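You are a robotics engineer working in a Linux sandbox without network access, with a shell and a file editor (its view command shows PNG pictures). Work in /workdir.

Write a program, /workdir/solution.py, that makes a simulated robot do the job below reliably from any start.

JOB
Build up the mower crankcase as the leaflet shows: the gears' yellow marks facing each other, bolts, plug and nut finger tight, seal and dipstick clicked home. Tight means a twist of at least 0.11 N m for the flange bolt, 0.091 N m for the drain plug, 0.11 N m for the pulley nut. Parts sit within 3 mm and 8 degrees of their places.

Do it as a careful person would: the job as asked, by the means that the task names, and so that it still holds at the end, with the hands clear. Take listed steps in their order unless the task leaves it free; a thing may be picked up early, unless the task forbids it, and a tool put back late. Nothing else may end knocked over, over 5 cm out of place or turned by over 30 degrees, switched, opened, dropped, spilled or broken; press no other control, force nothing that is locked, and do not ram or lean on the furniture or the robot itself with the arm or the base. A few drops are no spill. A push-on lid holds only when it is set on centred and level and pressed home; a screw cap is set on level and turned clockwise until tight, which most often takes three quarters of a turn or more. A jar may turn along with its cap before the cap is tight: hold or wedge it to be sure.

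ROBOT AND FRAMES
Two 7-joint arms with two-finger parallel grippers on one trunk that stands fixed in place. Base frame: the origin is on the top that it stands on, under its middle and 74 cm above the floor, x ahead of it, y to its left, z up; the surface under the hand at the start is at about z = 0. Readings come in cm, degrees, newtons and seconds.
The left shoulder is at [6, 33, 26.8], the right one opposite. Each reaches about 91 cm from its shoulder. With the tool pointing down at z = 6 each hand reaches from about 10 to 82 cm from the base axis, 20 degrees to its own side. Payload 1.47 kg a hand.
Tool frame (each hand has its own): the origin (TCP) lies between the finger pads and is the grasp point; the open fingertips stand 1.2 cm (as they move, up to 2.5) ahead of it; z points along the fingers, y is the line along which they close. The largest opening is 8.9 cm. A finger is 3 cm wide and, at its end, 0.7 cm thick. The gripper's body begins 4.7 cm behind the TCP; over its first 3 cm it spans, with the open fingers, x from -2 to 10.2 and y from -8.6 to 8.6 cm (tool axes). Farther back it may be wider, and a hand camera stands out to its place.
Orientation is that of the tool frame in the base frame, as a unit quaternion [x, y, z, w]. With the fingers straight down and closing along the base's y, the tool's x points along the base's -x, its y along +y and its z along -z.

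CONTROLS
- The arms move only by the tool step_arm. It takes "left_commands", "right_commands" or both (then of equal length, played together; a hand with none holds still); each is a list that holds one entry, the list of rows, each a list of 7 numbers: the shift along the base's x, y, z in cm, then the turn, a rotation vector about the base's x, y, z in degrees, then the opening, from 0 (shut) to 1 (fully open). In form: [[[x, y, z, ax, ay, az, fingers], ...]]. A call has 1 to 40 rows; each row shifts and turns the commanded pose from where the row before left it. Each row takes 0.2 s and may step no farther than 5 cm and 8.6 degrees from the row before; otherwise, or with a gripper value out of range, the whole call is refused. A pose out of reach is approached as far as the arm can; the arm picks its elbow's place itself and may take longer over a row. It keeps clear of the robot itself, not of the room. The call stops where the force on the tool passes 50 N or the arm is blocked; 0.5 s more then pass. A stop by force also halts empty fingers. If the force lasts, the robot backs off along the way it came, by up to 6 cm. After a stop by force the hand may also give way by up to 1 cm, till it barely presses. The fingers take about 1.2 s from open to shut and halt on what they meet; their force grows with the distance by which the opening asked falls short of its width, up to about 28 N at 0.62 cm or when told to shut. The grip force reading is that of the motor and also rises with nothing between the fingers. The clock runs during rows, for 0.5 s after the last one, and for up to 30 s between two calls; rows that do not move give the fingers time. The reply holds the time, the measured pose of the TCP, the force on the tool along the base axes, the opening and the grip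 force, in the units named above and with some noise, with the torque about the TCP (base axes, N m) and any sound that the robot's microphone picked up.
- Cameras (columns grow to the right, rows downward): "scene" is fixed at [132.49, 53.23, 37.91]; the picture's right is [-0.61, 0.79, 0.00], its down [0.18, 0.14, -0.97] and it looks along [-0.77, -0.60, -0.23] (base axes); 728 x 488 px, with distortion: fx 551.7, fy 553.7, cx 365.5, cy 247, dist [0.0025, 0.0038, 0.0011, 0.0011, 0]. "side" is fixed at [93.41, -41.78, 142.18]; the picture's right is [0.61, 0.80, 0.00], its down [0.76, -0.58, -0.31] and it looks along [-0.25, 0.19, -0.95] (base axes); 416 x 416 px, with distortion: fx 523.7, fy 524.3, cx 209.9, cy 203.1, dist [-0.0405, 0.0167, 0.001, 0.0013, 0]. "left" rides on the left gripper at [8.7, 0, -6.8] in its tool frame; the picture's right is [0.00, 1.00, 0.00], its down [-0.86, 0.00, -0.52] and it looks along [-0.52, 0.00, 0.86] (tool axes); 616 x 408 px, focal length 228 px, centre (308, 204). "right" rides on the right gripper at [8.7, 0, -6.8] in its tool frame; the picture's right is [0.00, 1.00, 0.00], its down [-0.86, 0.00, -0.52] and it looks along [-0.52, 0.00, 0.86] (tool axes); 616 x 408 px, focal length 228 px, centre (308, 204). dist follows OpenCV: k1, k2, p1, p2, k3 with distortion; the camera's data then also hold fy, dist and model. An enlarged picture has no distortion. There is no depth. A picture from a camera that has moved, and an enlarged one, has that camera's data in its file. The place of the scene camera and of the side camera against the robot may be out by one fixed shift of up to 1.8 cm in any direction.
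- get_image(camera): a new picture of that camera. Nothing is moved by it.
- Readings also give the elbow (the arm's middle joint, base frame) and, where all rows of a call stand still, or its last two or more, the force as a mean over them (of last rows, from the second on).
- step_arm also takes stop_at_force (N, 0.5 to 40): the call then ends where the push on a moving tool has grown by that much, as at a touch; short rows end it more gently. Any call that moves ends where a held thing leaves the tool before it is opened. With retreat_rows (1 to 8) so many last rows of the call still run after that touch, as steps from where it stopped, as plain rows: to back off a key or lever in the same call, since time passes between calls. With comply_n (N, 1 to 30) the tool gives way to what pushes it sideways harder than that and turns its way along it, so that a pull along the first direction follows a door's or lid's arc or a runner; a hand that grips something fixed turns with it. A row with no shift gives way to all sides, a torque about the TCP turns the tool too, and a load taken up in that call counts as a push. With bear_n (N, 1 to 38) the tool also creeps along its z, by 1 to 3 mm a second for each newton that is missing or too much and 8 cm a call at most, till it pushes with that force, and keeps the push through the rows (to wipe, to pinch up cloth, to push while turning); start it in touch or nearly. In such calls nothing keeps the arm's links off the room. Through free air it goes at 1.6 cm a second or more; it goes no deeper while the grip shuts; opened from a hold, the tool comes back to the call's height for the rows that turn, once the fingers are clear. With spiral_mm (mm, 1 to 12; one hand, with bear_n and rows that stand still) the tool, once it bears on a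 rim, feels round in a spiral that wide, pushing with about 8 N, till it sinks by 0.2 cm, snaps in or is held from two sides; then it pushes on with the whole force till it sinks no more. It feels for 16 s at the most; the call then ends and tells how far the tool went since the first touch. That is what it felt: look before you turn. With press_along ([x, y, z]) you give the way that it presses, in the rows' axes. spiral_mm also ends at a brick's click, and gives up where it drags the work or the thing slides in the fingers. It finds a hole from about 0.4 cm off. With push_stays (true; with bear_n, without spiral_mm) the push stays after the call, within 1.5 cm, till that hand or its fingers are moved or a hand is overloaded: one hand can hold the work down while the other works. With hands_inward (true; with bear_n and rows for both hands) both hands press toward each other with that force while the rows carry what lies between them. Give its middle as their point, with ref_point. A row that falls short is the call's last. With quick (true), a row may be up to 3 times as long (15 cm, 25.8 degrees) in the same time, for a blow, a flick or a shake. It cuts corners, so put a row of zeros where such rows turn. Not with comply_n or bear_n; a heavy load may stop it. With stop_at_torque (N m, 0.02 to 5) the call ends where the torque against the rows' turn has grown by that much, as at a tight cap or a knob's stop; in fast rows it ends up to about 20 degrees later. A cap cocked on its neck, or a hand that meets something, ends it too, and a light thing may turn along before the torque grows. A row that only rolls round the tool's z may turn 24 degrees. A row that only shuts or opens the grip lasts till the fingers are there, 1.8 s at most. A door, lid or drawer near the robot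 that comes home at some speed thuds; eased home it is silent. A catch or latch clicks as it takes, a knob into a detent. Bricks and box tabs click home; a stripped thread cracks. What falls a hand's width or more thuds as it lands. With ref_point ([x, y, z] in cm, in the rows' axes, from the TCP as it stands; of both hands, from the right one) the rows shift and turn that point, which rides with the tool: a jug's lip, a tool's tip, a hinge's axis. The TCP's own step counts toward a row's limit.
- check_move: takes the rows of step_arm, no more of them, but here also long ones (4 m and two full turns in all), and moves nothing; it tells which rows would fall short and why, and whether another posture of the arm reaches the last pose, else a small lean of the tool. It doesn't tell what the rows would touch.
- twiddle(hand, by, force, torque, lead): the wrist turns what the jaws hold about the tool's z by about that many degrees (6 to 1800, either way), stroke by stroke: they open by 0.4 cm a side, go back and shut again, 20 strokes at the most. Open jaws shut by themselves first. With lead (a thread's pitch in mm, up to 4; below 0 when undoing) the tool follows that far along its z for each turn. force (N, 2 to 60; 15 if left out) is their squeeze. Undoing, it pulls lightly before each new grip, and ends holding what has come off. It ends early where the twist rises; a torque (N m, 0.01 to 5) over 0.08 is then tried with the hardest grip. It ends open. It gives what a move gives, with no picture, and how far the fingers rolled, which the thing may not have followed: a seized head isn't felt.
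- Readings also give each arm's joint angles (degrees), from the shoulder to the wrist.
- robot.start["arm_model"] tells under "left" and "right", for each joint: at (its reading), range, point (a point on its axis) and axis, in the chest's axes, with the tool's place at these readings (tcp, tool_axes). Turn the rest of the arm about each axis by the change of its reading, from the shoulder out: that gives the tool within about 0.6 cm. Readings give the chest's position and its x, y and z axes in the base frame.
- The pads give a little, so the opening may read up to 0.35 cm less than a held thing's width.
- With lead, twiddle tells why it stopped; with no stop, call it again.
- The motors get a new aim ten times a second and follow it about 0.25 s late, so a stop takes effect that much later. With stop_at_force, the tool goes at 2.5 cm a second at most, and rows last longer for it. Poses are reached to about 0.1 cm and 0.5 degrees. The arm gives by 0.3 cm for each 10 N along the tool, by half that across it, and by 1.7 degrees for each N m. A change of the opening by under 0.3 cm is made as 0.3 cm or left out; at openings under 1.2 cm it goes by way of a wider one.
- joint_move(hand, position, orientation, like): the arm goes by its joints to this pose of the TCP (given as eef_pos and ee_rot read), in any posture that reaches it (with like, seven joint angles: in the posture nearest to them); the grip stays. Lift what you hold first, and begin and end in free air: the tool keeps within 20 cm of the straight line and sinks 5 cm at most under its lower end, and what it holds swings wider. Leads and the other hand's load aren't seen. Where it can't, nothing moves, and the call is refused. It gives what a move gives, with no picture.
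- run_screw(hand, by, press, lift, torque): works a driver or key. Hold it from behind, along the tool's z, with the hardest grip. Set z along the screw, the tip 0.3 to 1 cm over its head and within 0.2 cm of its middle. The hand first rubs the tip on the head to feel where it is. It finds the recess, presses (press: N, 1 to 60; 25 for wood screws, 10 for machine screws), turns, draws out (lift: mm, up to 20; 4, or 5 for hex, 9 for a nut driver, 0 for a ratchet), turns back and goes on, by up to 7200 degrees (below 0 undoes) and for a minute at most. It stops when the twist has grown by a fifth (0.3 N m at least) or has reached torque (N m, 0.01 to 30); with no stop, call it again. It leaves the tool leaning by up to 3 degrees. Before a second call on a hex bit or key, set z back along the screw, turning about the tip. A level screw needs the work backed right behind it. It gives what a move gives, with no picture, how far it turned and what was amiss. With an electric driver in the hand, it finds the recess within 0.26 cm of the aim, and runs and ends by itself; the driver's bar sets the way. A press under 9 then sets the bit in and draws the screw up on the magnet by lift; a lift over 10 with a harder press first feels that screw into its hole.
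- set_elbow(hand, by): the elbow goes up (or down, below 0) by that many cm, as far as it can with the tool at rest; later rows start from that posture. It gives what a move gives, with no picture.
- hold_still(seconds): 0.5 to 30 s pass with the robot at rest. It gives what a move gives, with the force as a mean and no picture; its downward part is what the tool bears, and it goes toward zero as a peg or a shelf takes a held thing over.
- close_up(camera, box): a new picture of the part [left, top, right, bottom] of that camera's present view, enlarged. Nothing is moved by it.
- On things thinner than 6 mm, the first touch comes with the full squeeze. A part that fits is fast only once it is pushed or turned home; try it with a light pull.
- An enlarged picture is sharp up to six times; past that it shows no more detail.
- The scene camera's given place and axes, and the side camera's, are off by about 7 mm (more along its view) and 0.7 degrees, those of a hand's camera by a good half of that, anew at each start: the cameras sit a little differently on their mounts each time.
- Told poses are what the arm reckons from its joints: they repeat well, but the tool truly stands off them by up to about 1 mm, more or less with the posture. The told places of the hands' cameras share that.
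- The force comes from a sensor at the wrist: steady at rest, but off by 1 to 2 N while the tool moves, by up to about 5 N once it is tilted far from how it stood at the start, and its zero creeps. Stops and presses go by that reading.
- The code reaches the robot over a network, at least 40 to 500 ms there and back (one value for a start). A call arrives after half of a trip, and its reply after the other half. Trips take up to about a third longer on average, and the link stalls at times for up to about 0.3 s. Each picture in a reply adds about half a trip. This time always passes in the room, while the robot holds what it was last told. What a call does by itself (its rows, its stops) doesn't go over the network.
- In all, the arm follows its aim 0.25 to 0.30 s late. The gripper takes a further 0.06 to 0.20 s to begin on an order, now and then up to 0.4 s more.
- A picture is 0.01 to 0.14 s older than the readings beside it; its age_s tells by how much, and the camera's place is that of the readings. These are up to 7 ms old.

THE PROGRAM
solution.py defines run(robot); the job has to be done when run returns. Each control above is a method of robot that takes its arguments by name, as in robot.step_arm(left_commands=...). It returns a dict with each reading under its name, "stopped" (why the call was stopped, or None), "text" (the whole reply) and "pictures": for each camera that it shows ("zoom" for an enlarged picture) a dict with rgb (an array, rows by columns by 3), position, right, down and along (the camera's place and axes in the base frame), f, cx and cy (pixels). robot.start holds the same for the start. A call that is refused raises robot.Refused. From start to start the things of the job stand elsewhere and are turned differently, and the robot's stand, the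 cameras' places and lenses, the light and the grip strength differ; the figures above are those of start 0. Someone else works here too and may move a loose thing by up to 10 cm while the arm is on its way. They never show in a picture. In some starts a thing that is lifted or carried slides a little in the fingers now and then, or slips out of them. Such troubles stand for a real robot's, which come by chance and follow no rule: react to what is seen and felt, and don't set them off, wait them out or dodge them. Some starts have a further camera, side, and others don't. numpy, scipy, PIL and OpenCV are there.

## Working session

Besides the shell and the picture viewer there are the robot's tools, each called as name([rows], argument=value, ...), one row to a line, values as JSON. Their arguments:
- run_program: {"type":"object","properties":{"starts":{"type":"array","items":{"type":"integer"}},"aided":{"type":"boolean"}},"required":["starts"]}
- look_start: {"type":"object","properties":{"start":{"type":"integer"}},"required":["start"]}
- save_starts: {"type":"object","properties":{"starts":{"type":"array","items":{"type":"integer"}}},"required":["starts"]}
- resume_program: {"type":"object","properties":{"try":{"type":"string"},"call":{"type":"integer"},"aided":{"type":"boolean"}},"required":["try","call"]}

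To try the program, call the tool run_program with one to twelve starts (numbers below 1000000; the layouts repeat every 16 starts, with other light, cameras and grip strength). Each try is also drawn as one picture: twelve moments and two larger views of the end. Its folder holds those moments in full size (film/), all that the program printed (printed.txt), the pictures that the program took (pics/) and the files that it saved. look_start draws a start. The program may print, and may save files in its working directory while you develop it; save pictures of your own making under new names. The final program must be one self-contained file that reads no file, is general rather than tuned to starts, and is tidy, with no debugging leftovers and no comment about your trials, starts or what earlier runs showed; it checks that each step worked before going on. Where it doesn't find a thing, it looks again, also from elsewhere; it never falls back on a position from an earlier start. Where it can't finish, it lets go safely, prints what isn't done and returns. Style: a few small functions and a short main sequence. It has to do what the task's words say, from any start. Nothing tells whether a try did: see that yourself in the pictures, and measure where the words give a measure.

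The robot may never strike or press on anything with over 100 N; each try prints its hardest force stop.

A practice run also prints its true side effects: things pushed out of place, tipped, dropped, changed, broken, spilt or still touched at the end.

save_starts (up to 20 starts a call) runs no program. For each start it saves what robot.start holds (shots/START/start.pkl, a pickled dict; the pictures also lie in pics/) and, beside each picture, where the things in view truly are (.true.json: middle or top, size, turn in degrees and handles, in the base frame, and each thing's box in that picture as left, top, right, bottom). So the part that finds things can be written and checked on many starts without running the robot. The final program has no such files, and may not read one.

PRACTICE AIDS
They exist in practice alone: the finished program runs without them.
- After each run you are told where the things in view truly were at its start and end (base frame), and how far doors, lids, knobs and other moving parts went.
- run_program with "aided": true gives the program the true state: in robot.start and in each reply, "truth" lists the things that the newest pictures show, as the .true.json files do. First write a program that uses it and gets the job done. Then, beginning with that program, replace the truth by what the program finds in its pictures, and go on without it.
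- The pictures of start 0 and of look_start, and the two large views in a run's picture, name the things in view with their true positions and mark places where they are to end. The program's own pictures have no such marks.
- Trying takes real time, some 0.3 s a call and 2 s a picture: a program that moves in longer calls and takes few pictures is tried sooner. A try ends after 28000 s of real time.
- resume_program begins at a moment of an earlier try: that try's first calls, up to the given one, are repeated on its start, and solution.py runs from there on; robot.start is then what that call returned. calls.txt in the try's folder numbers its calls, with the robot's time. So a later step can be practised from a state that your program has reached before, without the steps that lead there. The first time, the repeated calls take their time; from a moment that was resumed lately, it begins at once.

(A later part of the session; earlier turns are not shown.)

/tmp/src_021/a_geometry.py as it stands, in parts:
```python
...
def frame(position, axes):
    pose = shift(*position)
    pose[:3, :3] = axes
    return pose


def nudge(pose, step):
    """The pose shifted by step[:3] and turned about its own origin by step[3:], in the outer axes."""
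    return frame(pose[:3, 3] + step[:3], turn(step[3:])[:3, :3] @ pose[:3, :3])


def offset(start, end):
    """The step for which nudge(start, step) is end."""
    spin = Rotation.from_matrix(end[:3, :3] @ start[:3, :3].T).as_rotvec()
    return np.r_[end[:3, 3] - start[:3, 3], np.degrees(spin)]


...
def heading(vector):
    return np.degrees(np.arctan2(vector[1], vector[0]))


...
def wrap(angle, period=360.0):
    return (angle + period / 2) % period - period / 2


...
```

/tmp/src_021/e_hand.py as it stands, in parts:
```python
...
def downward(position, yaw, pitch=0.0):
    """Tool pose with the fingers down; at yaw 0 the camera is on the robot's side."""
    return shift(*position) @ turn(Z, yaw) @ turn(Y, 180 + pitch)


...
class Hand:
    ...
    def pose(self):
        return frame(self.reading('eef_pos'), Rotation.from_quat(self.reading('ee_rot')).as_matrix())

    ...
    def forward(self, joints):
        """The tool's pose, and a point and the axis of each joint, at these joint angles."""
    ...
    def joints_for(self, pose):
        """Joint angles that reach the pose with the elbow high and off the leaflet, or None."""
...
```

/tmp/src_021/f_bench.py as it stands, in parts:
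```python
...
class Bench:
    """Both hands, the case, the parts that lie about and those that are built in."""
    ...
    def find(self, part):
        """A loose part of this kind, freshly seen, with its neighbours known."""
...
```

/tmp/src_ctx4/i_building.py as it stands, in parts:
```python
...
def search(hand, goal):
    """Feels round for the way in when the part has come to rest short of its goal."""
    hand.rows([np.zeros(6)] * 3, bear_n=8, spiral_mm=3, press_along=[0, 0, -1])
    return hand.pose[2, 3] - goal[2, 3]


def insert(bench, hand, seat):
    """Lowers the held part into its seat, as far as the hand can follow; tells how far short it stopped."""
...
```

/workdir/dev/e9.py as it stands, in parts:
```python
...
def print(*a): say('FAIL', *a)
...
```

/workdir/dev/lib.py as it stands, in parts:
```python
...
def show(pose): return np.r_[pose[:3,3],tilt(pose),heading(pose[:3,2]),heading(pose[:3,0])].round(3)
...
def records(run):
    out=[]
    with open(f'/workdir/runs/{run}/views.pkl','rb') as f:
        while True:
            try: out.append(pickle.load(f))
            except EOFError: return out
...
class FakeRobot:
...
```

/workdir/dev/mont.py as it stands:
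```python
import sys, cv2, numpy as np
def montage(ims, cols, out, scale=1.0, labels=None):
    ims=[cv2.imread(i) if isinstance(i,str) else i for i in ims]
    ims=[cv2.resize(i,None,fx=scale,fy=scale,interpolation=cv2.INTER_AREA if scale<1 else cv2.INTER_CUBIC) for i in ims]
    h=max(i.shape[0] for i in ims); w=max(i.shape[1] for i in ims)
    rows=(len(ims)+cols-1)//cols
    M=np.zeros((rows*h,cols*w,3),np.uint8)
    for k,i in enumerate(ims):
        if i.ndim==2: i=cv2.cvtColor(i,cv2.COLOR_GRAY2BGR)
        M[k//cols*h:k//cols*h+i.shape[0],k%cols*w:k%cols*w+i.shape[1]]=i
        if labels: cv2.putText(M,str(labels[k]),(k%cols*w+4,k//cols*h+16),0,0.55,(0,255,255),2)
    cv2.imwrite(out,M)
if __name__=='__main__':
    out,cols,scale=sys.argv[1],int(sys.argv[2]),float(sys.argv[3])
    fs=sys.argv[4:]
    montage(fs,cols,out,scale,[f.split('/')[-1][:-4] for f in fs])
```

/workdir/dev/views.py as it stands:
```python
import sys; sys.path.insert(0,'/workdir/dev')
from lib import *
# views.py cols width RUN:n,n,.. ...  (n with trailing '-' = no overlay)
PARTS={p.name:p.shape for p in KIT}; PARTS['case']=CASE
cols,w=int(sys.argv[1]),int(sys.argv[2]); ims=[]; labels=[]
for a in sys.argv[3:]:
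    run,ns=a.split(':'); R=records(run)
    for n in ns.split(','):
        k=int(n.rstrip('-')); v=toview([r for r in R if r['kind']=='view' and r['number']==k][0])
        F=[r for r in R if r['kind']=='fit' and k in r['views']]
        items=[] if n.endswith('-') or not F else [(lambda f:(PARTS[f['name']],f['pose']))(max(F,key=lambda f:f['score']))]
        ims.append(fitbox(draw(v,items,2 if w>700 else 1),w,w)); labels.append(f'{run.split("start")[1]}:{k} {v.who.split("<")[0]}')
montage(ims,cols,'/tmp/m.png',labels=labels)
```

```bash
cd /workdir; python3 dev/log.py 021_start8 5 -f -ff -w190 | head -24; python3 dev/lowers.py 021 5 | cut -c1-220 | awk '{k=$1; if (c[k]++<2) print}'
```

```text
STEP 5 bearing call 229 t 406.1
 inspect bearing [54.01 -33.42 1.38 4.39 -1.48 -0.03] -> ('bearing', ([54.09, -33.43, 1.02, 0.42, 5.83, 0.05]), (0.45))
 pick bearing right tool [54.12 -33.42 4.01 179.58 -174.17 0.05] in part [0. 0. 2.99 180. 180. -0.] width 4.00 opening 5.40 cost 0.00 j [-0. 20. 0. 126. -0. 35. -0.]
 fit bearing v63 confirm s=0.70 d=[-0. -0.04 -0.01 -0. -0.27 -0.01] -> [54.09 -33.47 1.01 0.15 17.45 0.04]
 fit bearing v64 measure s=0.77 d=[-0.06 0.03 0.04 0.05 -0.57 -0.09] -> [54.11 -33.5 5.01 0.72 -0.12 0.13]
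 fit bearing v64 measure s=0.77 d=[-0.07 0.03 0.04 0.07 -0.61 -0.45] -> [54.11 -33.5 5.01 0.75 -2.01 0.49]
 fit bearing v65 measure s=0.78 d=[-0. -0. 0. 0.1 -0.23 -0.06] -> [49.47 -1.85 18.06 0.29 61.44 59.91]
 fit bearing v65 measure s=0.78 d=[-0. -0. 0. 0.08 -0.22 -0.15] -> [49.47 -1.85 18.06 0.28 66.17 59.99]
 fit case v66 sight s=0.86 d=[0.01 -0.01 0.02 0. 0. -0.05] -> [49.53 0.06 0.02 0. 0. -0.02]
 LOWER from [49.52 -1.75 13.74 0.23 -130.3 59.91] to 9.64
 #253 t=446 r [22] {'stop_at_force': 5} feel<sink p=[49.56 -1.77 16.28] f=[-0.1 -0.4 1.1] g=4.01 row 5 (right): TOUCH
 #254 t=463 r [3] {'bear_n': 8, 'spiral_mm': 3, } lower<lower p=[49.53 -1.76 15.75] f=[0. 1.5 8.3] g=4.01 the right tool went since the first touch: [0.0, 0.01, -0.55]
 #255 t=465 r [17]  feel<sink p=[49.53 -1.77 15.74] f=[0.2 -1.1 1.] g=4.01 row 3 (right): TOUCH
 fit bearing v67 measure s=0.26 d=[0.02 -0.02 0.24 1.32 1.07 -0.14] -> [49.87 -1.3 9.41 2.73 -100.4 59.65]
 fit bearing v67 measure s=0.27 d=[-0.39 0.09 0.05 -1.46 -11.31 -0.13] -> [49.74 -1.71 9.59 9.99 69.61 59.39]
FAIL the bearing is not seen in the fingers; trying again
 LAY DOWN bearing
 inspect bearing [39.47 17.05 1.05 0.5 -11.99 0.42] -> ('bearing', ([39.59, 17.05, 0.97, 0.23, -93.44, -0.12]), (0.49))
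 pick bearing right tool [39.59 17.04 3.96 179.77 86.56 59.88] in part [0. 0. 2.99 180. -120. 60.] width 4.00 opening 5.40 cost 0.00 j [56. 38. 0. 95. 0. 46. -4.]
 fit bearing v70 confirm s=0.74 d=[-0.02 0.12 0.02 -0.55 0.25 -0.03] -> [39.57 17.18 1. 0.4 54.1 -0.15]
 fit bearing v71 measure s=0.79 d=[-0.08 0.07 0.02 -0.08 -0.56 0.1] -> [39.67 17.09 4.99 0.86 66.09 -0.25]
 fit bearing v71 measure s=0.80 d=[-0.09 0.08 0.03 -0.13 -0.62 0.74] -> [39.67 17.08 4.98 0.92 68.41 -0.89]
 fit bearing v72 measure s=0.78 d=[0.01 -0. -0.01 0.16 0.01 0.23] -> [49.53 -1.77 18.06 0.21 -70.41 -0.21]
 fit bearing v72 measure s=0.78 d=[0.02 -0. -0.01 0.09 0.01 0.77] -> [49.53 -1.77 18.06 0.17 -83.83 -0.75]
 0 s5 at -0.01,-1.90 z13.69 t0.2 | F5T +0.02,+0.04 z13.11 | F6T +0.03,+0.02 z13.02 | F20T +0.11,+0.24 z12.45 f3,3,-5 | F38 +0.24,+0.42 z11.02 f-6,2,19 | => T z11.21 t41.0
10 s5 at 0.03,-1.92 z13.76 t0.2 | F5T +0.06,+0.00 z13.26 | S +0.03,+0.05 z12.79 | F6T +0.03,+0.05 z12.79 | F20T +0.13,+0.13 z12.48 f2,3,-3 | F38 +0.18,+0.24 z10.77 f-3,-2,13 | => T z11.39 t3.5
13 s5 at 0.03,-1.83 z13.68 t0.1 | F5T -0.03,-0.07 z13.28 | S -0.04,-0.11 z12.58 | F6T -0.04,-0.11 z12.58 | F20 +0.06,+0.10 z10.73 f-2,-1,12 | F38 +0.06,+0.11 z9.62 f-3,-2,12 | => T z10.25 t2.8
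14 s5 at -0.05,-1.86 z13.77 t0.0 | F5T +0.07,+0.05 z13.08 | F6T +0.06,+0.05 z13.08 | F20T +0.08,+0.13 z12.45 | F38 +0.19,+0.19 z9.39 f-5,-0,13 | => T z9.94 t2.8
 3 s5 at -0.01,-1.76 z13.72 t0.6 | F5T +0.05,-0.04 z13.23 | S +0.02,-0.08 z12.76 | F6T +0.02,-0.07 z12.76 | F20 +0.27,+0.35 z11.03 f-2,-1,16 | F38 +0.31,+0.36 z9.58 f-0,0,16 | => T z9.53 t10.5
 4 s5 at -0.04,-1.89 z13.68 t0.3 | F5T +0.01,+0.03 z13.26 | S +0.09,+0.04 z12.76 | F6T +0.09,+0.04 z12.76 | F20 +0.28,+0.38 z10.90 f-2,0,18 | F38 +0.30,+0.46 z9.67 f-2,1,18 | => T z9.17 t3.8
 8 s5 at -0.03,-1.87 z13.70 t0.1 | F5T +0.04,+0.04 z13.29 | S +0.01,-0.07 z12.86 | F6T +0.01,-0.07 z12.86 | F20T +0.10,+0.04 z12.64 | F38 +0.31,+0.36 z9.81 f-3,2,17 | => T z9.27 t17.6
```

```bash
cd /workdir; for a in "4 6" "10 7" "8 12" "0 7" "14 7" "14 12"; do set -- $a; echo "== $a"; python3 dev/log.py 021_start$1 $2 -v -t -w200 | grep -B2 -m1 -E "passed its limit|blocked" | cut -c1-210; done
```

```text
== 4 6
 #355 t=584 l [2] go<go p=[61.07 21.08 13.8] f=[0. 0.3 0.] g=2.29 
 #356 t=586 l [2] go<go p=[57.11 14.2 13.77] f=[-0.1 0.3 0.] g=2.29 
 #357 t=587 l [2] go<go p=[57.09 14.24 12.06] f=[-0.1 0.3 1.] g=2.29 row 2 (left): the force on the tool passed its limit at 50 N 
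== 10 7
 #366 t=605 l [2] go<go p=[36.53 24.97 13.76] f=[-0.4 0.1 0.1] g=2.27 
 #367 t=606 l joint_move swing<travel p=[43.44 20.98 13.75] f=[-0.5 0. 0.2] g=2.27 
 #368 t=608 l [2] go<go p=[43.33 21.03 12.07] f=[-0.6 0.1 1.2] g=2.27 row 2 (left): the force on the tool passed its limit at 55 N 
== 8 12
 #986 t=2142 l [1] go<go p=[64.39 15.71 9.28] f=[0.7 0.7 0.6] g=2.79 
 #987 t=2144 l joint_move swing<travel p=[57.5 18.64 9.65] f=[0.9 0.5 0.9] g=2.79 
 #988 t=2146 l [2] go<go p=[57.42 18.66 7.93] f=[0.8 0.7 1.7] g=2.75 row 2 (left): the force on the tool passed its limit at 50 N 
== 0 7
 #749 t=1303 l [2] go<go p=[43.98 47.98 29.97] f=[-0.9 0.5 -0.2] g=1.68 
 #750 t=1306 r joint_move swing<travel p=[48.71 -10.06 20.86] f=[-0.1 -0.2 -0.6] g=2.48 
 #751 t=1307 r [3] go<go p=[48.71 -10.1 19.72] f=[-1.1 -0.6 2.2] g=2.48 row 2 (right): the force on the tool passed its limit at 75 N 
== 14 7
 #463 t=729 l [1] go<go p=[44.52 -23.43 22.25] f=[-0.1 -0.1 -0.4] g=0.99 
 #464 t=731 l joint_move swing<travel p=[48.77 -17.71 22.28] f=[-0.8 -1.2 -1.8] g=0.99 the left upper arm leant on something, up to 73 N hardest press of base, trunk or arm so far: 71 N stops so far: 
FAIL the left arm stopped: stopped (left): the arm was blocked (upper arm on something outside); the commanded pose is now the measured one; trying again
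== 14 12
 #1053 t=2084 r [2] go<go p=[54.6 -18.36 22.54] f=[0.7 -0.9 -0.6] g=1.87 hardest press of base, trunk or arm so far: 71 N 
 #1054 t=2085 r [2] go<go p=[50.66 -11.67 22.53] f=[0.9 -0.6 -1.] g=1.87 hardest press of base, trunk or arm so far: 71 N 
 #1055 t=2087 r [3] go<go p=[50.82 -11.43 19.78] f=[-0.1 -0.5 2.1] g=2.0 hardest press of base, trunk or arm so far: 71 N row 3 (right): the force on the tool passed its limit at 59 N Traceback (most recent call last):
  File "/workdir/dev/log.py", line 19, in <module>
    print(l[:int(next((a[2:] for a in sys.argv if a.startswith('-w')),260))])
    ~~~~~^^^^^^^^^^^^^^^^^^^^^^^^^^^^^^^^^^^^^^^^^^^^^^^^^^^^^^^^^^^^^^^^^^^^
BrokenPipeError: [Errno 32] Broken pipe
```

```bash
cd /workdir; grep -E "^ *46[1-4][ :]" runs/021_start14/calls.txt | cut -c1-330; python3 dev/log.py 021_start14 7 -v -t -w150 | sed -n '1,200p' | grep -B22 -m1 "leant" | grep -v "\[2\] go" | cut -c1-120; python3 - <<'E'
import cv2,sys
sys.path.insert(0,'dev')
from mont import montage
montage([f'shots/{s}/pics/000_scene.png' for s in (14,0)]+['runs/021_start14/film/'+sorted(__import__('os').listdir('runs/021_start14/film'))[-1]],3,'/tmp/m.png',0.7)
E
```

```text
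461 725.6 s joint_move
462 726.8 s step_arm
463 728.6 s step_arm
464 731.2 s joint_move
 pick dowel right tool [68.19 -15.75 2.71 173.63 1.65 1.65] in part [-2.12 0. -0.11 99. -0.03 179.97] width 1.00 opening
 #438 t=690 r [1] grip<approach p=[66.63 -15.84 9.21] f=[0.3 -0.9 -0.3] g=2.4 
 #439 t=692 r [1] go<go p=[67.89 -15.8 6.21] f=[0.5 -0.6 -0.5] g=2.4 
 #442 t=697 r [9]  feel<reach_for p=[68.15 -15.39 2.7] f=[0.7 -0.9 0.9] g=2.4 
 #443 t=699 r [1] grip<close_on p=[68.17 -15.52 2.69] f=[1.6 -1.5 1.8] g=0.99 
 #444 t=701 r [7] go<go p=[68.12 -15.42 6.65] f=[0.6 -1.1 -0.6] g=0.97 
 #446 t=703 r joint_move swing<travel p=[44.54 -30.03 14.97] f=[0.3 -0.2 -1.] g=0.97 
 #448 t=706 l [1] grip<pass_on p=[44. 48.03 30.05] f=[0.2 -0.4 -0.5] g=2.99 
 #449 t=710 l joint_move swing<travel p=[44.7 -18.94 24.17] f=[0. -0.3 -0.1] g=2.99 
 #452 t=713 l [5] go<go p=[44.55 -23.54 18.92] f=[-0.1 -0.2 0.1] g=2.99 
 #455 t=716 l [6]  feel<reach_for p=[44.52 -25.44 16.62] f=[0. -0.1 -0.4] g=2.99 
 #456 t=718 l [1] grip<close_on p=[44.52 -25.43 16.62] f=[0.1 -0.2 -0.1] g=0.99 
 #457 t=720 r [1] grip<release p=[44.55 -30.01 14.97] f=[0.3 -0.4 -0.9] g=2.75 
 #458 t=722 r [7] go<go p=[44.49 -36.06 21.73] f=[0.4 -0.4 -0.9] g=2.75 
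 #461 t=726 r joint_move swing<travel p=[44.03 -47.98 30.] f=[0.6 -0.4 -0.3] g=2.75 
 #463 t=729 l [1] go<go p=[44.52 -23.43 22.25] f=[-0.1 -0.1 -0.4] g=0.99 
 #464 t=731 l joint_move swing<travel p=[48.77 -17.71 22.28] f=[-0.8 -1.2 -1.8] g=0.99 the left upper arm leant on somet
```

View /tmp/m.png

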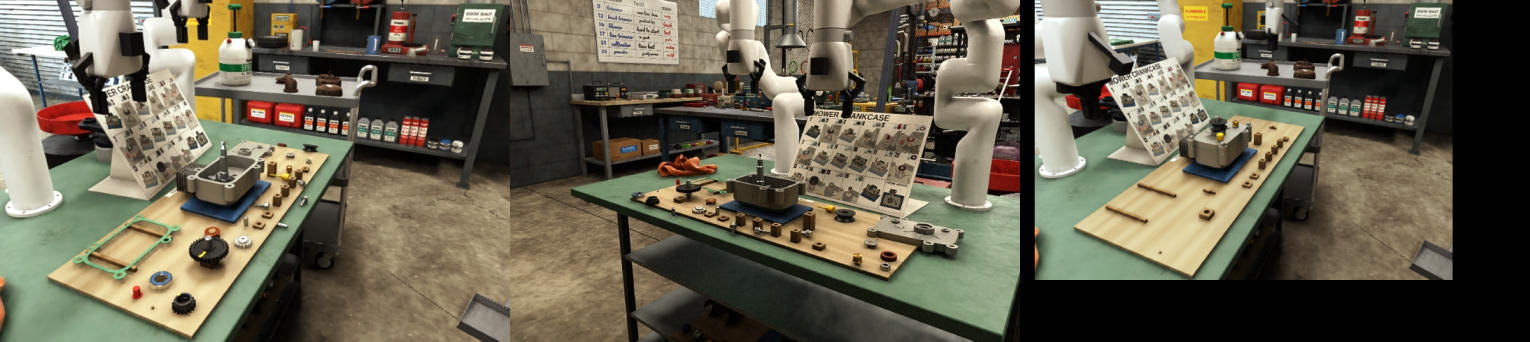

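```bash
cd /workdir; cat > /tmp/t1.py <<'E'
import sys; sys.path.insert(0,'/workdir/dev')
from lib import *
np.set_printoptions(precision=1,suppress=True,linewidth=200)
R=records('021_start14'); b=Bench(FakeRobot(14)); h=b.hands[0]
V=[r for r in R if r['kind']=='view' and 450<r['call']<475]
for r in V: print(r['call'],r['hand'],r['who'][:30],show(r['tool']))
T=[r for r in V if r['hand']=='left' and r['call']<464][-1]['tool']; T=frame([44.52,-23.43,22.25],T[:3,:3])
import inspect
def ik(h,pose):
    bearing = heading(pose[:2, 3] - 20 * pose[:2, 2] - h.model['point'][0, :2]); joints = np.array([-h.side * bearing, 20, 0, 85, 0, 75, 0])
    joints[6] = h.side * wrap(heading(h.forward(joints)[0][:3, 1]) - heading(pose[:3, 1])) * -1
    for _ in range(40):
        reached, points, axes = h.forward(joints); error = offset(reached, pose) * [1, 1, 1, 0.35, 0.35, 0.35]
        slopes = np.vstack([np.cross(axes, reached[:3, 3] - points).T, 20 * axes.T]) * [1, 1, 0, 1, 1, 1, 1]
        step = np.degrees(slopes.T @ np.linalg.solve(slopes @ slopes.T + np.eye(6), error)); joints = joints + step / max(1, np.abs(step).max() / 25)
    return joints,points
for yaw in (0,90,180,270):
  G=downward((55.55,-6,22.25),yaw); d=offset(T,G); print(yaw)
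  for t in (0,.36,.7,1): j,p=ik(h,nudge(T,d*t)); print('  ',t,j,p[3])
E
python3 /tmp/t1.py; grep -h "leant\|hardest press" runs/021_start*/out.txt | grep -c leant
```

```text
451 right measure<pass_on<fetch<deliver< [ 44.5 -30.   15.  137.9  90.1 -89.8]
453 left pass_on<fetch<deliver<install [ 44.5 -23.5  18.9 138.6 -90.2  90.7]
460 left measure<line_up<deliver<instal [ 44.5 -23.4  18.8 137.5 -90.2  90.8]
473 left regard<inspect<inspect<find<fe [ 44.1  12.    7.6 170.1  -0.7   0. ]
0
   0 [ 51.1  23.8   0.   99.1  51.8  32.8 102.8] [16.5 20.1 51.5]
   0.36 [ 47.3  20.3   0.  101.3  22.2  34.  155.8] [16.2 22.  52.5]
   0.7 [  42.7   23.5    0.    91.     4.7   52.2 -165.4] [18.1 21.9 51.6]
   1 [  38.2   33.1    0.    72.2   -0.    74.7 -141.8] [22.  20.4 48.5]
90
   0 [ 51.1  23.8   0.   99.1  51.8  32.8 102.8] [16.5 20.1 51.5]
   0.36 [  49.8   17.2    0.   111.    12.7   16.7 -162.4] [14.9 22.6 53.2]
   0.7 [ 45.4  20.7   0.   96.8  -8.9  44.9 -89.9] [16.7 22.1 52.3]
   1 [ 38.2  33.1   0.   72.2  -0.   74.7 -51.8] [22.  20.4 48.5]
180
   0 [ 51.1  23.8   0.   99.1  51.8  32.8 102.8] [16.5 20.1 51.5]
   0.36 [42.2 28.2  0.  85.9 31.5 57.1 83.1] [19.7 20.6 50.1]
   0.7 [39.  33.4  0.  73.1 14.6 72.5 60.6] [21.9 20.1 48.4]
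   1 [38.2 33.1  0.  72.2 -0.  74.7 38.2] [22.  20.4 48.5]
270
   0 [ 51.1  23.8   0.   99.1  51.8  32.8 102.8] [16.5 20.1 51.5]
   0.36 [ 44.8  23.8   0.   93.7  26.9  46.  119.1] [17.8 21.3 51.5]
   0.7 [ 40.7  27.4   0.   83.6  11.1  61.1 126.1] [19.8 21.2 50.4]
   1 [ 38.2  33.1   0.   72.2  -0.   74.7 128.2] [22.  20.4 48.5]
8
```

```bash
cd /workdir; grep -H -B1 "leant" runs/021_start*/out.txt | grep "#" | sed -E 's/runs.021_start//; s/.out.txt.//; s/stops so far.*N//; s/<[a-z_<]*(park|regard|line_up|approach|pass_on|lay_down)[a-z_<]*/<\1/' | cut -c1-230; grep -c REFUSED runs/021_start*/out.txt | tr '\n' ' '; grep -h REFUSED runs/021_start*/out.txt | cut -c1-330 | awk 'NR%6==1' | head -8
```

```text
13  #1207 t=2183 l joint_move  swing<regard p=[69.84  6.06  9.22] f=[ 1.  -0.5  0.3] g=3.51 the left upper arm leant on something, up to 10 N
13  #1208 t=2184 l step_arm[2]  go<go<travel p=[69.83  6.07  9.21] f=[ 1.1 -0.6  0.4] g=3.51 the left upper arm leant on something, up to 9 N
13  #1210 t=2186 l joint_move  swing<regard p=[61.82 23.89  7.84] f=[ 1.1 -0.5  0.4] g=3.51 the left upper arm leant on something, up to 9 N
14  #463 t=729 l step_arm[1]  go<go<travel p=[ 44.52 -23.43  22.25] f=[-0.1 -0.1 -0.4] g=0.99 
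14  #464 t=731 l joint_move  swing<line_up p=[ 48.77 -17.71  22.28] f=[-0.8 -1.2 -1.8] g=0.99 the left upper arm leant on something, up to 73 N hardest press of base, trunk or arm so far: 71 N stops so far: 1 stopped (left hand): 
14  #465 t=732 l step_arm[6]  recover<install p=[ 48.75 -17.8   23.43] f=[ 0.2 -0.7 -0.5] g=0.99 left hand out of reach, approached as far as the arm can: row 2 (row 2: the arm is stretched; short by 0.7 cm and 0.0 degrees) the le
14  #466 t=742 l step_arm[39]  swing<lay_down p=[52.02 11.87  8.06] f=[ 0.  -0.6 -0.5] g=0.99 the left upper arm leant on something, up to 23 N hardest press of base, trunk or arm so far: 71 N stops so far: 1
3  #490 t=808 r step_arm[1]  grip<take_gasket<deliver<install p=[ 41.42 -22.54  24.49] f=[ 0.6 -0.6  0. ] g=0.97 
3  #491 t=811 r joint_move  swing<travel<bring<take_gasket<deliver p=[ 41.5  -34.21   6.6 ] f=[ 0.  -1.3  0.3] g=0.97 the right upper arm leant on something, up to 5 N
4  #608 t=1036 r step_arm[6]  recover<install p=[ 41.49 -37.34   8.16] f=[-1.4 -1.   0.7] g=0.0 the right upper arm leant on something, up to 5 N 
runs/021_start0/out.txt:0 runs/021_start1/out.txt:1 runs/021_start10/out.txt:0 runs/021_start13/out.txt:0 runs/021_start14/out.txt:1 runs/021_start3/out.txt:0 runs/021_start4/out.txt:0 runs/021_start8/out.txt:0   REFUSED joint_move it found no way there; nothing moved [44.47 23.72 19.33] [ 48.1  27.2   4.6  97.4  39.5  31.7 111.9] {'position': [55.52, 14.01, 16.49], 'orientation': [0.97, 0.26, -0.0, -0.01], 'like': [43.31, 48.62, 0.0, 55.92, 0.61, 75.23, 12.97]}
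```

```bash
cd /workdir; cat > /tmp/t1.py <<'E'
import sys; sys.path.insert(0,'/workdir/dev')
from lib import *
np.set_printoptions(precision=1,suppress=True,linewidth=200)
for st,lo,hi in ((3,491,500),(4,600,608),(13,1207,1210)):
  R=records(f'021_start{st}'); b=Bench(FakeRobot(st))
  for r in R:
    if r['kind']=='view' and lo<r['call']<hi:
        h=b.hands[r['hand']=='right']; j=h.joints_for(r['tool']); print(st,r['call'],r['hand'],r['who'][:20],show(r['tool']),j,h.forward(j)[1][3])
# most stretched poses that did not lean
for st in (0,1,3,4,8,10,13,14):
  R=records(f'021_start{st}'); b=Bench(FakeRobot(st)); out=[]
  for r in R:
    if r['kind']=='view':
        h=b.hands[r['hand']=='right']; j=h.joints_for(r['tool'])
        if j is not None and j[1]>50: out.append((r['hand'][0],int(j[0]),int(j[1])))
  print(st,sorted(set(out),key=lambda o:-o[2])[:9])
E
python3 /tmp/t1.py;  python3 dev/log.py 021_start4 8 -v -t -f -w190 | sed -n '2,22p'
```

```text
3 493 right confirm<take_gasket< [  41.5  -34.2    6.6  125.9   90.1 -179.8] [-28.1  17.    0.  135.1  49.4  70.2 115.8] [ 18.  -39.4  53.3]
4 602 right confirm<take_gasket< [ 41.6 -34.2   6.6 125.9  89.2 179.8] [-28.1  16.9   0.  135.4  50.1  69.7 115. ] [ 17.9 -39.4  53.3]
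13 1209 left regard<inspect<inspe [ 69.8   6.1   9.2 179.7 -26.5   0.1] [22.9 54.3  0.  57.8  0.  67.5 23. ] [30.8 22.6 39.6]
0 [('r', 28, 52), ('r', 38, 50), ('l', 20, 50)]
1 [('l', 34, 54), ('l', 25, 53), ('r', 36, 52), ('l', 25, 51)]
3 []
4 [('r', 22, 55), ('r', 32, 53), ('l', 21, 50)]
8 []
10 []
13 [('r', 1, 57), ('l', 22, 54)]
14 [('r', 36, 53), ('r', 35, 53), ('r', 24, 52), ('r', 26, 52), ('r', 35, 52), ('r', 25, 52), ('r', 25, 51), ('r', 26, 51)]
 #591 t=1006 l joint_move swing<travel p=[44.04 47.98 30.] f=[0.3 0.5 -0.1] g=1.67 
 #592 t=1008 l [2] go<go p=[44.03 47.99 29.99] f=[0.3 0.5 0.] g=1.67 
 #593 t=1010 r joint_move swing<travel p=[33.69 -22.56 23.1] f=[0.3 0.9 0.6] g=2.79 
 #594 t=1011 r [2] go<go p=[33.74 -22.59 23.12] f=[0.5 0.8 0.6] g=2.79 
 #596 t=1013 r joint_move swing<travel p=[41.64 -22.57 24.51] f=[0.4 0.2 0.3] g=2.79 
 #597 t=1014 r [2] go<go p=[41.61 -22.58 24.51] f=[0.3 0.4 0.4] g=2.79 
 inspect gasket [41.6 -22.58 1.95 0.07 -158.63 -0.01] -> ('gasket', ([41.59, -22.55, 2. , 0.62, -164.89, -0.06]), (0.76))
 #599 t=1017 r [1] grip<take_gasket p=[41.61 -22.58 24.51] f=[0.5 0.2 0.2] g=0.96 
 #600 t=1020 r joint_move swing<travel p=[41.54 -34.17 6.55] f=[-0.6 -0.5 0.2] g=0.96 
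 #601 t=1021 r [2] go<go p=[41.58 -34.18 6.6] f=[-0.6 -0.6 0.4] g=0.96 
 fit gasket v141 confirm s=0.78 d=[-0.04 -0.04 -0.04 -0.77 0.59 -0.22] -> [41.55 -22.59 1.97 0.61 90.83 -0.27]
 #603 t=1024 r [7]  feel<take_gasket p=[41.53 -33.84 4.05] f=[-0.5 -0.6 0.4] g=0.96 
 #604 t=1026 r [7] {'stop_at_force': 3} feel<take_gasket p=[41.53 -33.99 3.53] f=[-0.8 -0.5 3.1] g=0.93 
 #605 t=1028 r [6]  feel<take_gasket p=[41.5 -32.84 3.57] f=[-0.7 -0.8 0.7] g=0.96 row 6 (right): TOUCH
 #606 t=1030 r [5] take_gasket<deliver p=[41.51 -32.85 3.32] f=[-0.6 -0.6 0.3] g=0.0 
 #607 t=1034 r [14] go<go p=[41.55 -33.33 8.2] f=[-1.5 -1.2 0.7] g=0.0 
FAIL the fingers missed the gasket; trying again
 #608 t=1036 r [6] recover<install p=[41.49 -37.34 8.16] f=[-1.4 -1. 0.7] g=0.0 the right upper arm leant on something, up to 5 N 
 #609 t=1037 r [1] go<go p=[41.54 -37.33 10.16] f=[-1.5 -1.2 0.5] g=0.0 
 #610 t=1043 r joint_move swing<travel p=[48.39 -26.5 23.19] f=[0.2 -0.4 0.1] g=0.0 
 #611 t=1044 r [2] go<go p=[48.41 -26.52 23.17] f=[0.2 -0.4 0.] g=0.0 
```

```bash
cd /workdir; for a in "3 12" "8 12" "13 12" "0 11" "0 12" "14 10" "0 7" "14 7"; do set -- $a; echo "== $a"; python3 dev/log.py 021_start$1 $2 -v -f -w200 | grep -E "inspect|pick|reach_for|FAIL|close_on|confirm" | sed -E 's/ #[0-9]+ t=[0-9]+ . \[[0-9]+\]//; s/; trying again//; s/hardest press.* N//; s/ in part \[[^]]*\]//; s/opening/op/; s/ j \[.*//; s/d=\[[^]]*\]//; s/the fingers //' | awk -v n=$([ $2 = 7 ] && echo 0 || echo 7) '{a[NR]=$0} END{if(n){for(i=1;i<=n;i++)print a[i]} else {for(i=1;i<=NR;i++) if(a[i]~/met something/){for(k=i-4;k<=i;k++)print a[k]; break}}}' | cut -c1-150; done
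```

```text
== 3 12
 inspect bolt? [60.88 10.7 0. 0. 0. 0.] -> ('bolt', ([61.72, 8.63, 0.98, 78.08, 109.53, -173.49]), (0.37))
FAIL have no room at the bolt
 inspect bolt [61.72 8.63 0.98 78.08 109.53 -173.49] -> ('bolt', ([61.76, 8.6 , 1.41, 78.6 , 109.65, -173.14]), (0.48))
FAIL have no room at the bolt
 inspect bolt [61.76 8.6 1.41 78.6 109.65 -173.14] -> ('bolt', ([61.69, 8.64, 0.98, 77.82, 109.6 , -157.84]), (0.43))
FAIL have no room at the bolt
 inspect bolt [61.69 8.64 0.98 77.82 109.6 -157.84] -> ('bolt', ([61.75, 8.6 , 1.36, 78.66, 109.72, -157.97]), (0.49))
== 8 12
 inspect bolt? [64.05 14.85 0. 0. 0. 0.] -> ('bolt', ([66.05, 14.06, 1.29, 77.22, 160.2 , -143.29]), (0.49))
 pick bolt left tool [64.38 15.67 3.8 180. 61.38 -94.8] width 3.77 op 5.17 cost 1.95
 fit bolt v212 confirm s=0.45  -> [65.98 14.05 1.27 77.77 159.81 -142.36]
  feel<reach_for p=[64.42 15.72 3.82] f=[0.5 0.6 0.8] g=5.21 
 grip<close_on p=[64.66 15.83 4.09] f=[3. 1.7 3.9] g=1.81 
 grip<close_on p=[64.65 15.82 4.09] f=[0.6 0.5 0.8] g=2.79 
FAIL closed to 1.81 cm on the bolt
== 13 12
 inspect bolt? [60.17 11.51 0. 0. 0. 0.] -> ('bolt', ([59.03, 13.48, 1.31, 78.43, -57.14, 2.16]), (0.51))
FAIL have no room at the bolt
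 inspect bolt [59.03 13.48 1.31 78.43 -57.14 2.16] -> ('bolt', ([59.02, 13.49, 1.31, 78.37, -57.23, 2.]), (0.51))
FAIL have no room at the bolt
 inspect bolt [59.02 13.49 1.31 78.37 -57.23 2.] -> ('bolt', ([59.03, 13.47, 1.29, 78.35, -57.11, 1.92]), (0.52))
 pick bolt left tool [59.55 11.75 3.73 180. -147.79 17.89] width 3.78 op 4.68 cost 1.67
 fit bolt v164 confirm s=0.41  -> [59.03 13.46 1.28 78.53 -57.39 2.09]
== 0 11
 inspect bolt [50.89 6.93 1.37 78.13 -173.2 -167.88] -> ('bolt', ([50.88, 6.94, 1.34, 78.18, -173.34, -169.]), (0.49))
 pick bolt right tool [50.27 6.87 3.63 177.18 -173.34 6.66] width 0.76 op 2.16 cost 0.52
 fit bolt v217 confirm s=0.53  -> [50.86 6.91 1.33 78.35 -173.27 -169.02]
  feel<reach_for p=[50.38 6.83 4.31] f=[0.1 -0.6 -0.1] g=2.24 row 9 (right): TOUCH
FAIL met something on the way to the bolt
 inspect bolt [50.86 6.91 1.33 78.35 -173.27 -169.02] -> ('bolt', ([50.89, 6.94, 1.36, 77.91, -173.36, -172.7]), (0.48))
 pick bolt right tool [50.24 6.86 3.55 180. -177.29 6.64] width 0.76 op 2.16 cost 0.43
== 0 12
 inspect bolt [50.89 6.92 1.35 78.22 -173.2 -169.58] -> ('bolt', ([50.87, 6.95, 1.33, 78.15, -173.36, -170.8]), (0.49))
 pick bolt left tool [50.26 6.88 3.63 177.15 -173.36 6.64] width 0.76 op 2.16 cost 0.52
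 fit bolt v247 confirm s=0.55  -> [50.83 6.9 1.33 78.23 -173.38 -170.27]
  feel<reach_for p=[50.51 6.74 4.35] f=[-0.5 0.7 2.] g=2.11 row 9 (left): TOUCH
FAIL met something on the way to the bolt
 inspect bolt [50.83 6.9 1.33 78.23 -173.38 -170.27] -> ('bolt', ([50.88, 6.93, 1.36, 78.14, -173.45, -170.46]), (0.48))
 pick bolt left tool [50.27 6.86 3.65 177.14 -173.45 6.55] width 0.76 op 2.16 cost 0.52
== 14 10
 inspect bolt? [56.44 -1.24 0. 0. 0. 0.] -> None
 inspect bolt? [42.25 -3.15 0. 0. 0. 0.] -> None
 inspect bolt? [29.75 -16.21 0. 0. 0. 0.] -> None
 inspect bolt? [61.33 21. 0. 0. 0. 0.] -> ('nut', ([61.37, 20.96, 0.96, 1.08, 131.14, 51.56]), (0.61))
 inspect bolt? [61.55 0.47 0. 0. 0. 0.] -> ('bolt', ([59.4 , 2.42, 1.32, 78.72, -42.31, 18.12]), (0.53))
FAIL have no room at the bolt
 inspect bolt [59.4 2.42 1.32 78.72 -42.31 18.12] -> ('bolt', ([59.41, 2.41, 1.39, 78.56, -42.33, 18.06]), (0.49))
== 0 7
 inspect bolt? [58.66 9.18 0. 0. 0. 0.] -> ('bolt', ([58.09, 6.85, 1.33, 78.38, 77.87, 155.1]), (0.44))
 inspect bolt? [50.78 5.89 0. 0. 0. 0.] -> ('dowel', ([52.09, 7.36, 1.02, 0.41, 158.63, 0.06]), (0.46))
 pick dowel left tool [51.09 7.48 4.11 180. 173.57 -6.37] width 0.96 op 2.36 cost 0.57
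  feel<reach_for p=[51.26 7.41 4.45] f=[-0.9 0.1 -0.1] g=2.41 row 9 (left): TOUCH
FAIL met something on the way to the dowel
== 14 7
 inspect dowel? [52.01 12.02 1.03 0.3 164.94 -0.19] -> ('dowel', ([51.64, 11.98, 0.95, 1.36, -165.45, -0.04]), (0.69))
 pick dowel left tool [51.55 11.96 4.94 178.64 14.55 -30.04] width 1.00 op 2.40 cost 0.00
 fit dowel v110 confirm s=0.62  -> [51.59 11.98 0.94 0.57 148.8 -0.12]
  feel<reach_for p=[51.59 11.97 5.19] f=[0. -0.2 0.3] g=2.49  stops so far: 1 row 9 (left): TOUCH
FAIL met something on the way to the dowel
```

```bash
cd /workdir; cat > dev/find.py <<'E'
import sys,re
# find.py RUN step regex [nth] : number of the last view before the nth line that matches
L=open(f'/workdir/runs/{sys.argv[1]}/out.txt').read().split('\n'); step=None; n=int(sys.argv[4]) if len(sys.argv)>4 else 1; v=0
for l in L:
    if l.startswith('STEP'): step=l.split()[1]
    if l.startswith('  view'): v=int(l.split()[1])
    if step==sys.argv[2] and re.search(sys.argv[3],l):
        n-=1
        if not n: print(v); break
E
f(){ python3 dev/find.py 021_start$1 $2 "$3" $4; }; a=$(f 3 12 FAIL); a2=$(f 3 13 FAIL); b=$(f 8 12 "closed to"); b2=$(f 8 12 "no room"); c=$(f 13 12 FAIL); d=$(f 0 11 FAIL); e=$(f 14 10 FAIL); g=$(f 14 7 "met some"); python3 dev/views.py 4 390 021_start3:$((a-1))-,$a 021_start8:$((b-2))-,$((b2-1))- 021_start13:$((c-1))-,$c- 021_start0:$((d-2))-,$d- 021_start14:$((e-1))-,$e-,$((g-2))-,$g-
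```

```text
(no output)
```

View /tmp/m.png

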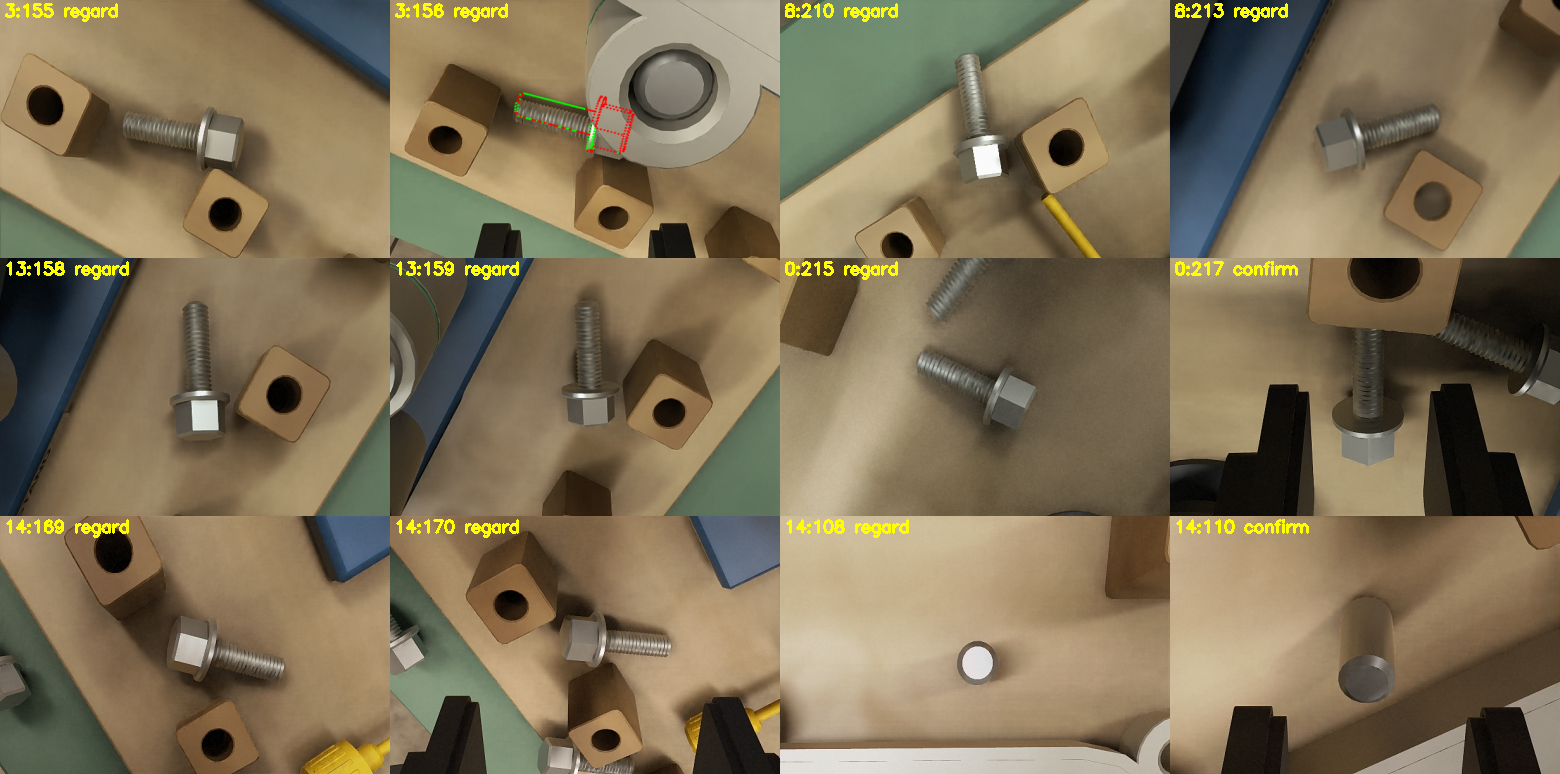

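```bash
cd /workdir; F='s/ #[0-9]+ t=[0-9]+ . (\[[0-9]+\])?//; s/; trying again//; s/hardest press.* N//; s/ in part \[[^]]*\]//; s/opening/op/; s/ j \[.*//; s/the fingers //; s/np\.//; s/, / /g'; for a in "14 18 11" "10 3 5" "1 3 5" "8 15 9" "0 3 9"; do set -- $a; echo "== $a"; python3 dev/log.py 021_start$1 $2 -f -w200 2>/dev/null| tail -n +2 | head -$3 | sed -E "$F" | cut -c1-170; done; echo; for s in 0 3 4 8 10 13 14; do python3 dev/log.py 021_start$s 8 -f -v | grep -E "watch|EXAMINE|lay_gasket" | sed -E 's/.*watch s=([^ ]*).*-> \[([^ ]*) ([^ ]*) ([^ ]*) ([^ ]*) .*/W\1 z\4 t\5/; s/.*feel<lay_gasket p=\[[^ ]* [^ ]* ([^]]*)\] f=\[([^]]*)\] g=[^ ]*/p\1/; s/ row.*TOUCH/T/; s/EXAMINE [a-z]* \(\(\[([^,]*),([^,]*),([^,]*),([^,]*),.*\]\), \((.*)\), (np.)?(.).*/ EX \1,\2 z\3 t\4 \7/; s/hardest press.* N//' | grep -v "#" | tr '\n' '|' | sed 's/  */ /g'; echo; done
```

```text
== 14 18 11
 inspect pulley washer [54.33 22.95 1.03 4.08 33.95 -0.07] -> ('pulley washer' ([54.51 23.07 1.92 3.93 -104.96 -0.35]) (0.77))
 pick pulley washer left tool [54.47 22.92 4.19 176.07 75.04 -15.32] width 2.96 op 4.36 cost 0.00
 fit pulley washer v399 confirm s=0.68 d=[-0.02 -0.03 -0.03 -0.49 -0.19 -0.19] -> [54.49 23.04 1.9 3.52 -110.2 -0.54]
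 fit pulley washer v400 measure s=0.74 d=[0.01 -0.04 -0.04 -3.2 1.06 0.25] -> [54.49 23.03 5.95 1.38 177.31 -0.8]
FAIL the pulley washer lies badly in the fingers
 LAY DOWN pulley washer
 inspect pulley washer [47. 6.99 1.26 3.48 107.25 14.65] -> ('pulley washer' ([47.02 6.91 0.97 2.61 121.06 14.63]) (0.69))
FAIL have no room at the pulley washer
 inspect pulley washer [47.02 6.91 0.97 2.61 121.06 14.63] -> ('pulley washer' ([46.99 6.94 0.95 1.59 172.2  -0.08]) (0.7))
FAIL have no room at the pulley washer
 inspect pulley washer [46.99 6.94 0.95 1.59 172.2 -0.08] -> ('pulley washer' ([47.04 6.94 1.  2.93 -125.67 -0.04]) (0.71))
== 10 3 5
 inspect governor spool [59.3 -21.29 1.98 173.8 -78.65 -179.98] -> ('governor spool' ([59.32 -21.25 1.33 168.71 170.71 179.85]) (0.72))
FAIL have no room at the governor spool
 inspect governor spool [59.32 -21.25 1.33 168.71 170.71 179.85] -> ('governor spool' ([59.28 -21.25 1.03 0.1  -101.86 0.42]) (0.73))
 pick governor spool right tool [59.28 -21.25 4.02 179.9 78.14 0.42] width 1.24 op 2.64 cost 0.00
 fit governor spool v49 confirm s=0.79 d=[-0.05 0.01 -0.03 -0.03 0.19 0.02] -> [59.23 -21.24 1. 0.18 -21.8 0.44]
== 1 3 5
 inspect governor spool [45.95 -29.49 1.9 174.75 133.13 179.97] -> ('governor spool' ([46.  -29.5  1.3  168.52 168.27 -179.84]) (0.73))
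FAIL have no room at the governor spool
 inspect governor spool [46. -29.5 1.3 168.52 168.27 -179.84] -> ('governor spool' ([45.95 -29.48 0.99 0.08 -80.45 0.27]) (0.72))
 pick governor spool right tool [45.95 -29.49 3.99 179.92 99.55 0.27] width 1.24 op 2.14 cost 0.00
 fit governor spool v71 confirm s=0.74 d=[-0.02 0.01 -0. -0.05 0.15 0.01] -> [45.93 -29.48 0.99 0.17 -12. 0.28]
== 8 15 9
 inspect dipstick [61.24 13.9 1.7 88.53 -168.53 -168.66] -> ('dipstick' ([61.37 13.86 1.99 89.82 -169.13 -167.7]) (0.68))
 pick dipstick left tool [56.8 13.49 4.7 180. -78.96 100.87] width 2.47 op 3.87 cost 1.79
 fit dipstick v262 confirm s=0.69 d=[-0.04 0.08 0. -0.14 0.77 -0.73] -> [61.33 13.94 2. 89.03 -169.86 -169.74]
FAIL closed to 1.73 cm on the dipstick
 inspect dipstick [61.33 13.94 2. 89.03 -169.86 -169.74] -> ('dipstick' ([61.29 13.62 1.91 88.66 -169.49 -170.11]) (0.7))
 pick dipstick left tool [56.29 13.71 4.99 180. -79.17 100.51] width 1.76 op 3.16 cost 1.53
 fit dipstick v265 confirm s=0.69 d=[0.01 0.01 0.03 0. -0.03 -1.34] -> [61.3 13.64 1.94 88.69 -170.84 -171.32]
 LAY DOWN dipstick
 inspect dipstick [49.41 16.11 1.94 88.7 -179.92 172.5] -> ('dipstick' ([49.38 15.97 1.97 90.56 -179.68 1.41]) (0.69))
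== 0 3 9
 inspect governor spool [46.27 -50.55 2.48 174.43 -56.23 -179.92] -> ('governor spool' ([46.5  -50.92 1.1  0.19 -11.81 -0.28]) (0.78))
 pick governor spool right tool [46.51 -50.92 4.1 179.81 168.19 -30.28] width 1.24 op 2.64 cost 0.00
 fit governor spool v55 confirm s=0.78 d=[0. 0.05 -0.07 0.2 0.2 -0.] -> [46.5 -50.87 1.03 0.45 -31.64 -0.28]
 fit governor spool v56 measure s=0.69 d=[-0.06 0.05 0.08 0.12 -0.31 -0.08] -> [46.43 -50.92 5.02 0.77 -39.85 -0.2]
joint_move swing<travel p=[51.45 -23.91 20.13] stopped SLIP the governor spool slipped out of True
FAIL the governor spool slipped out of the fingers
 inspect governor spool [52.2 -27.32 2.4 176.22 -156.13 -179.87] -> ('governor spool' ([51.96 -27.42 0.99 0.29 -55.88 -0.15]) (0.71))
 pick governor spool right tool [50.96 -27.49 4.48 180. -175.68 4.12] width 1.21 op 2.61 cost 1.04
 fit governor spool v67 confirm s=0.65 d=[0.01 -0. -0. -0.21 -0.03 0.01] -> [51.97 -27.42 0.99 0.13 -12.65 -0.14]

p12.11 |W0.78 z11.32 t3.65|p11.85 |W0.78 z11.28 t2.37|p10.66 | EX 0.06, -0.08 z -0.04 t 0.1 T|
p12.19 |W0.75 z11.4 t3.72|p11.83 |W0.76 z11.28 t2.38|p10.51 | EX 0.2 , 0.02 z 1.01 t 5.48 F| EX 0.09, 0.05 z 0.67 t 5.23 F| EX 0.03, 0.05 z 0.02 t 0.14 T|
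p12.15 |W0.73 z11.44 t3.24|p11.82 |W0.73 z11.26 t2.17|p10.62 | EX 0.12, -0.35 z 1.53 t 8.5 F| EX 0.15, 0.02 z -0.08 t 0.58 T|
p12.14 |W0.78 z11.37 t3.49|p11.89 |W0.79 z11.21 t2.84|p10.58 | EX 0.15, -0.04 z -0.08 t 0.07 T|
p12.06 |W0.72 z11.33 t3.19|p11.94 |W0.72 z11.24 t2.7|p10.62 | EX 0.07, -0.03 z 1.35 t 5.65 F| EX 0.1 , 0.02 z -0.01 t 0.27 T|
p12.13 |W0.77 z11.39 t3.41|p11.8 |W0.78 z11.22 t2.5|p10.65 | EX 0.09, -0.02 z -0. t 0.14 T|
p12.17 |W0.77 z11.45 t3.25|p11.8 |W0.77 z11.25 t2.52|p10.63 | EX 0.16, 0.04 z 0.67 t 5.67 F| EX 0.11, -0.01 z -0.06 t 0.04 T|
```

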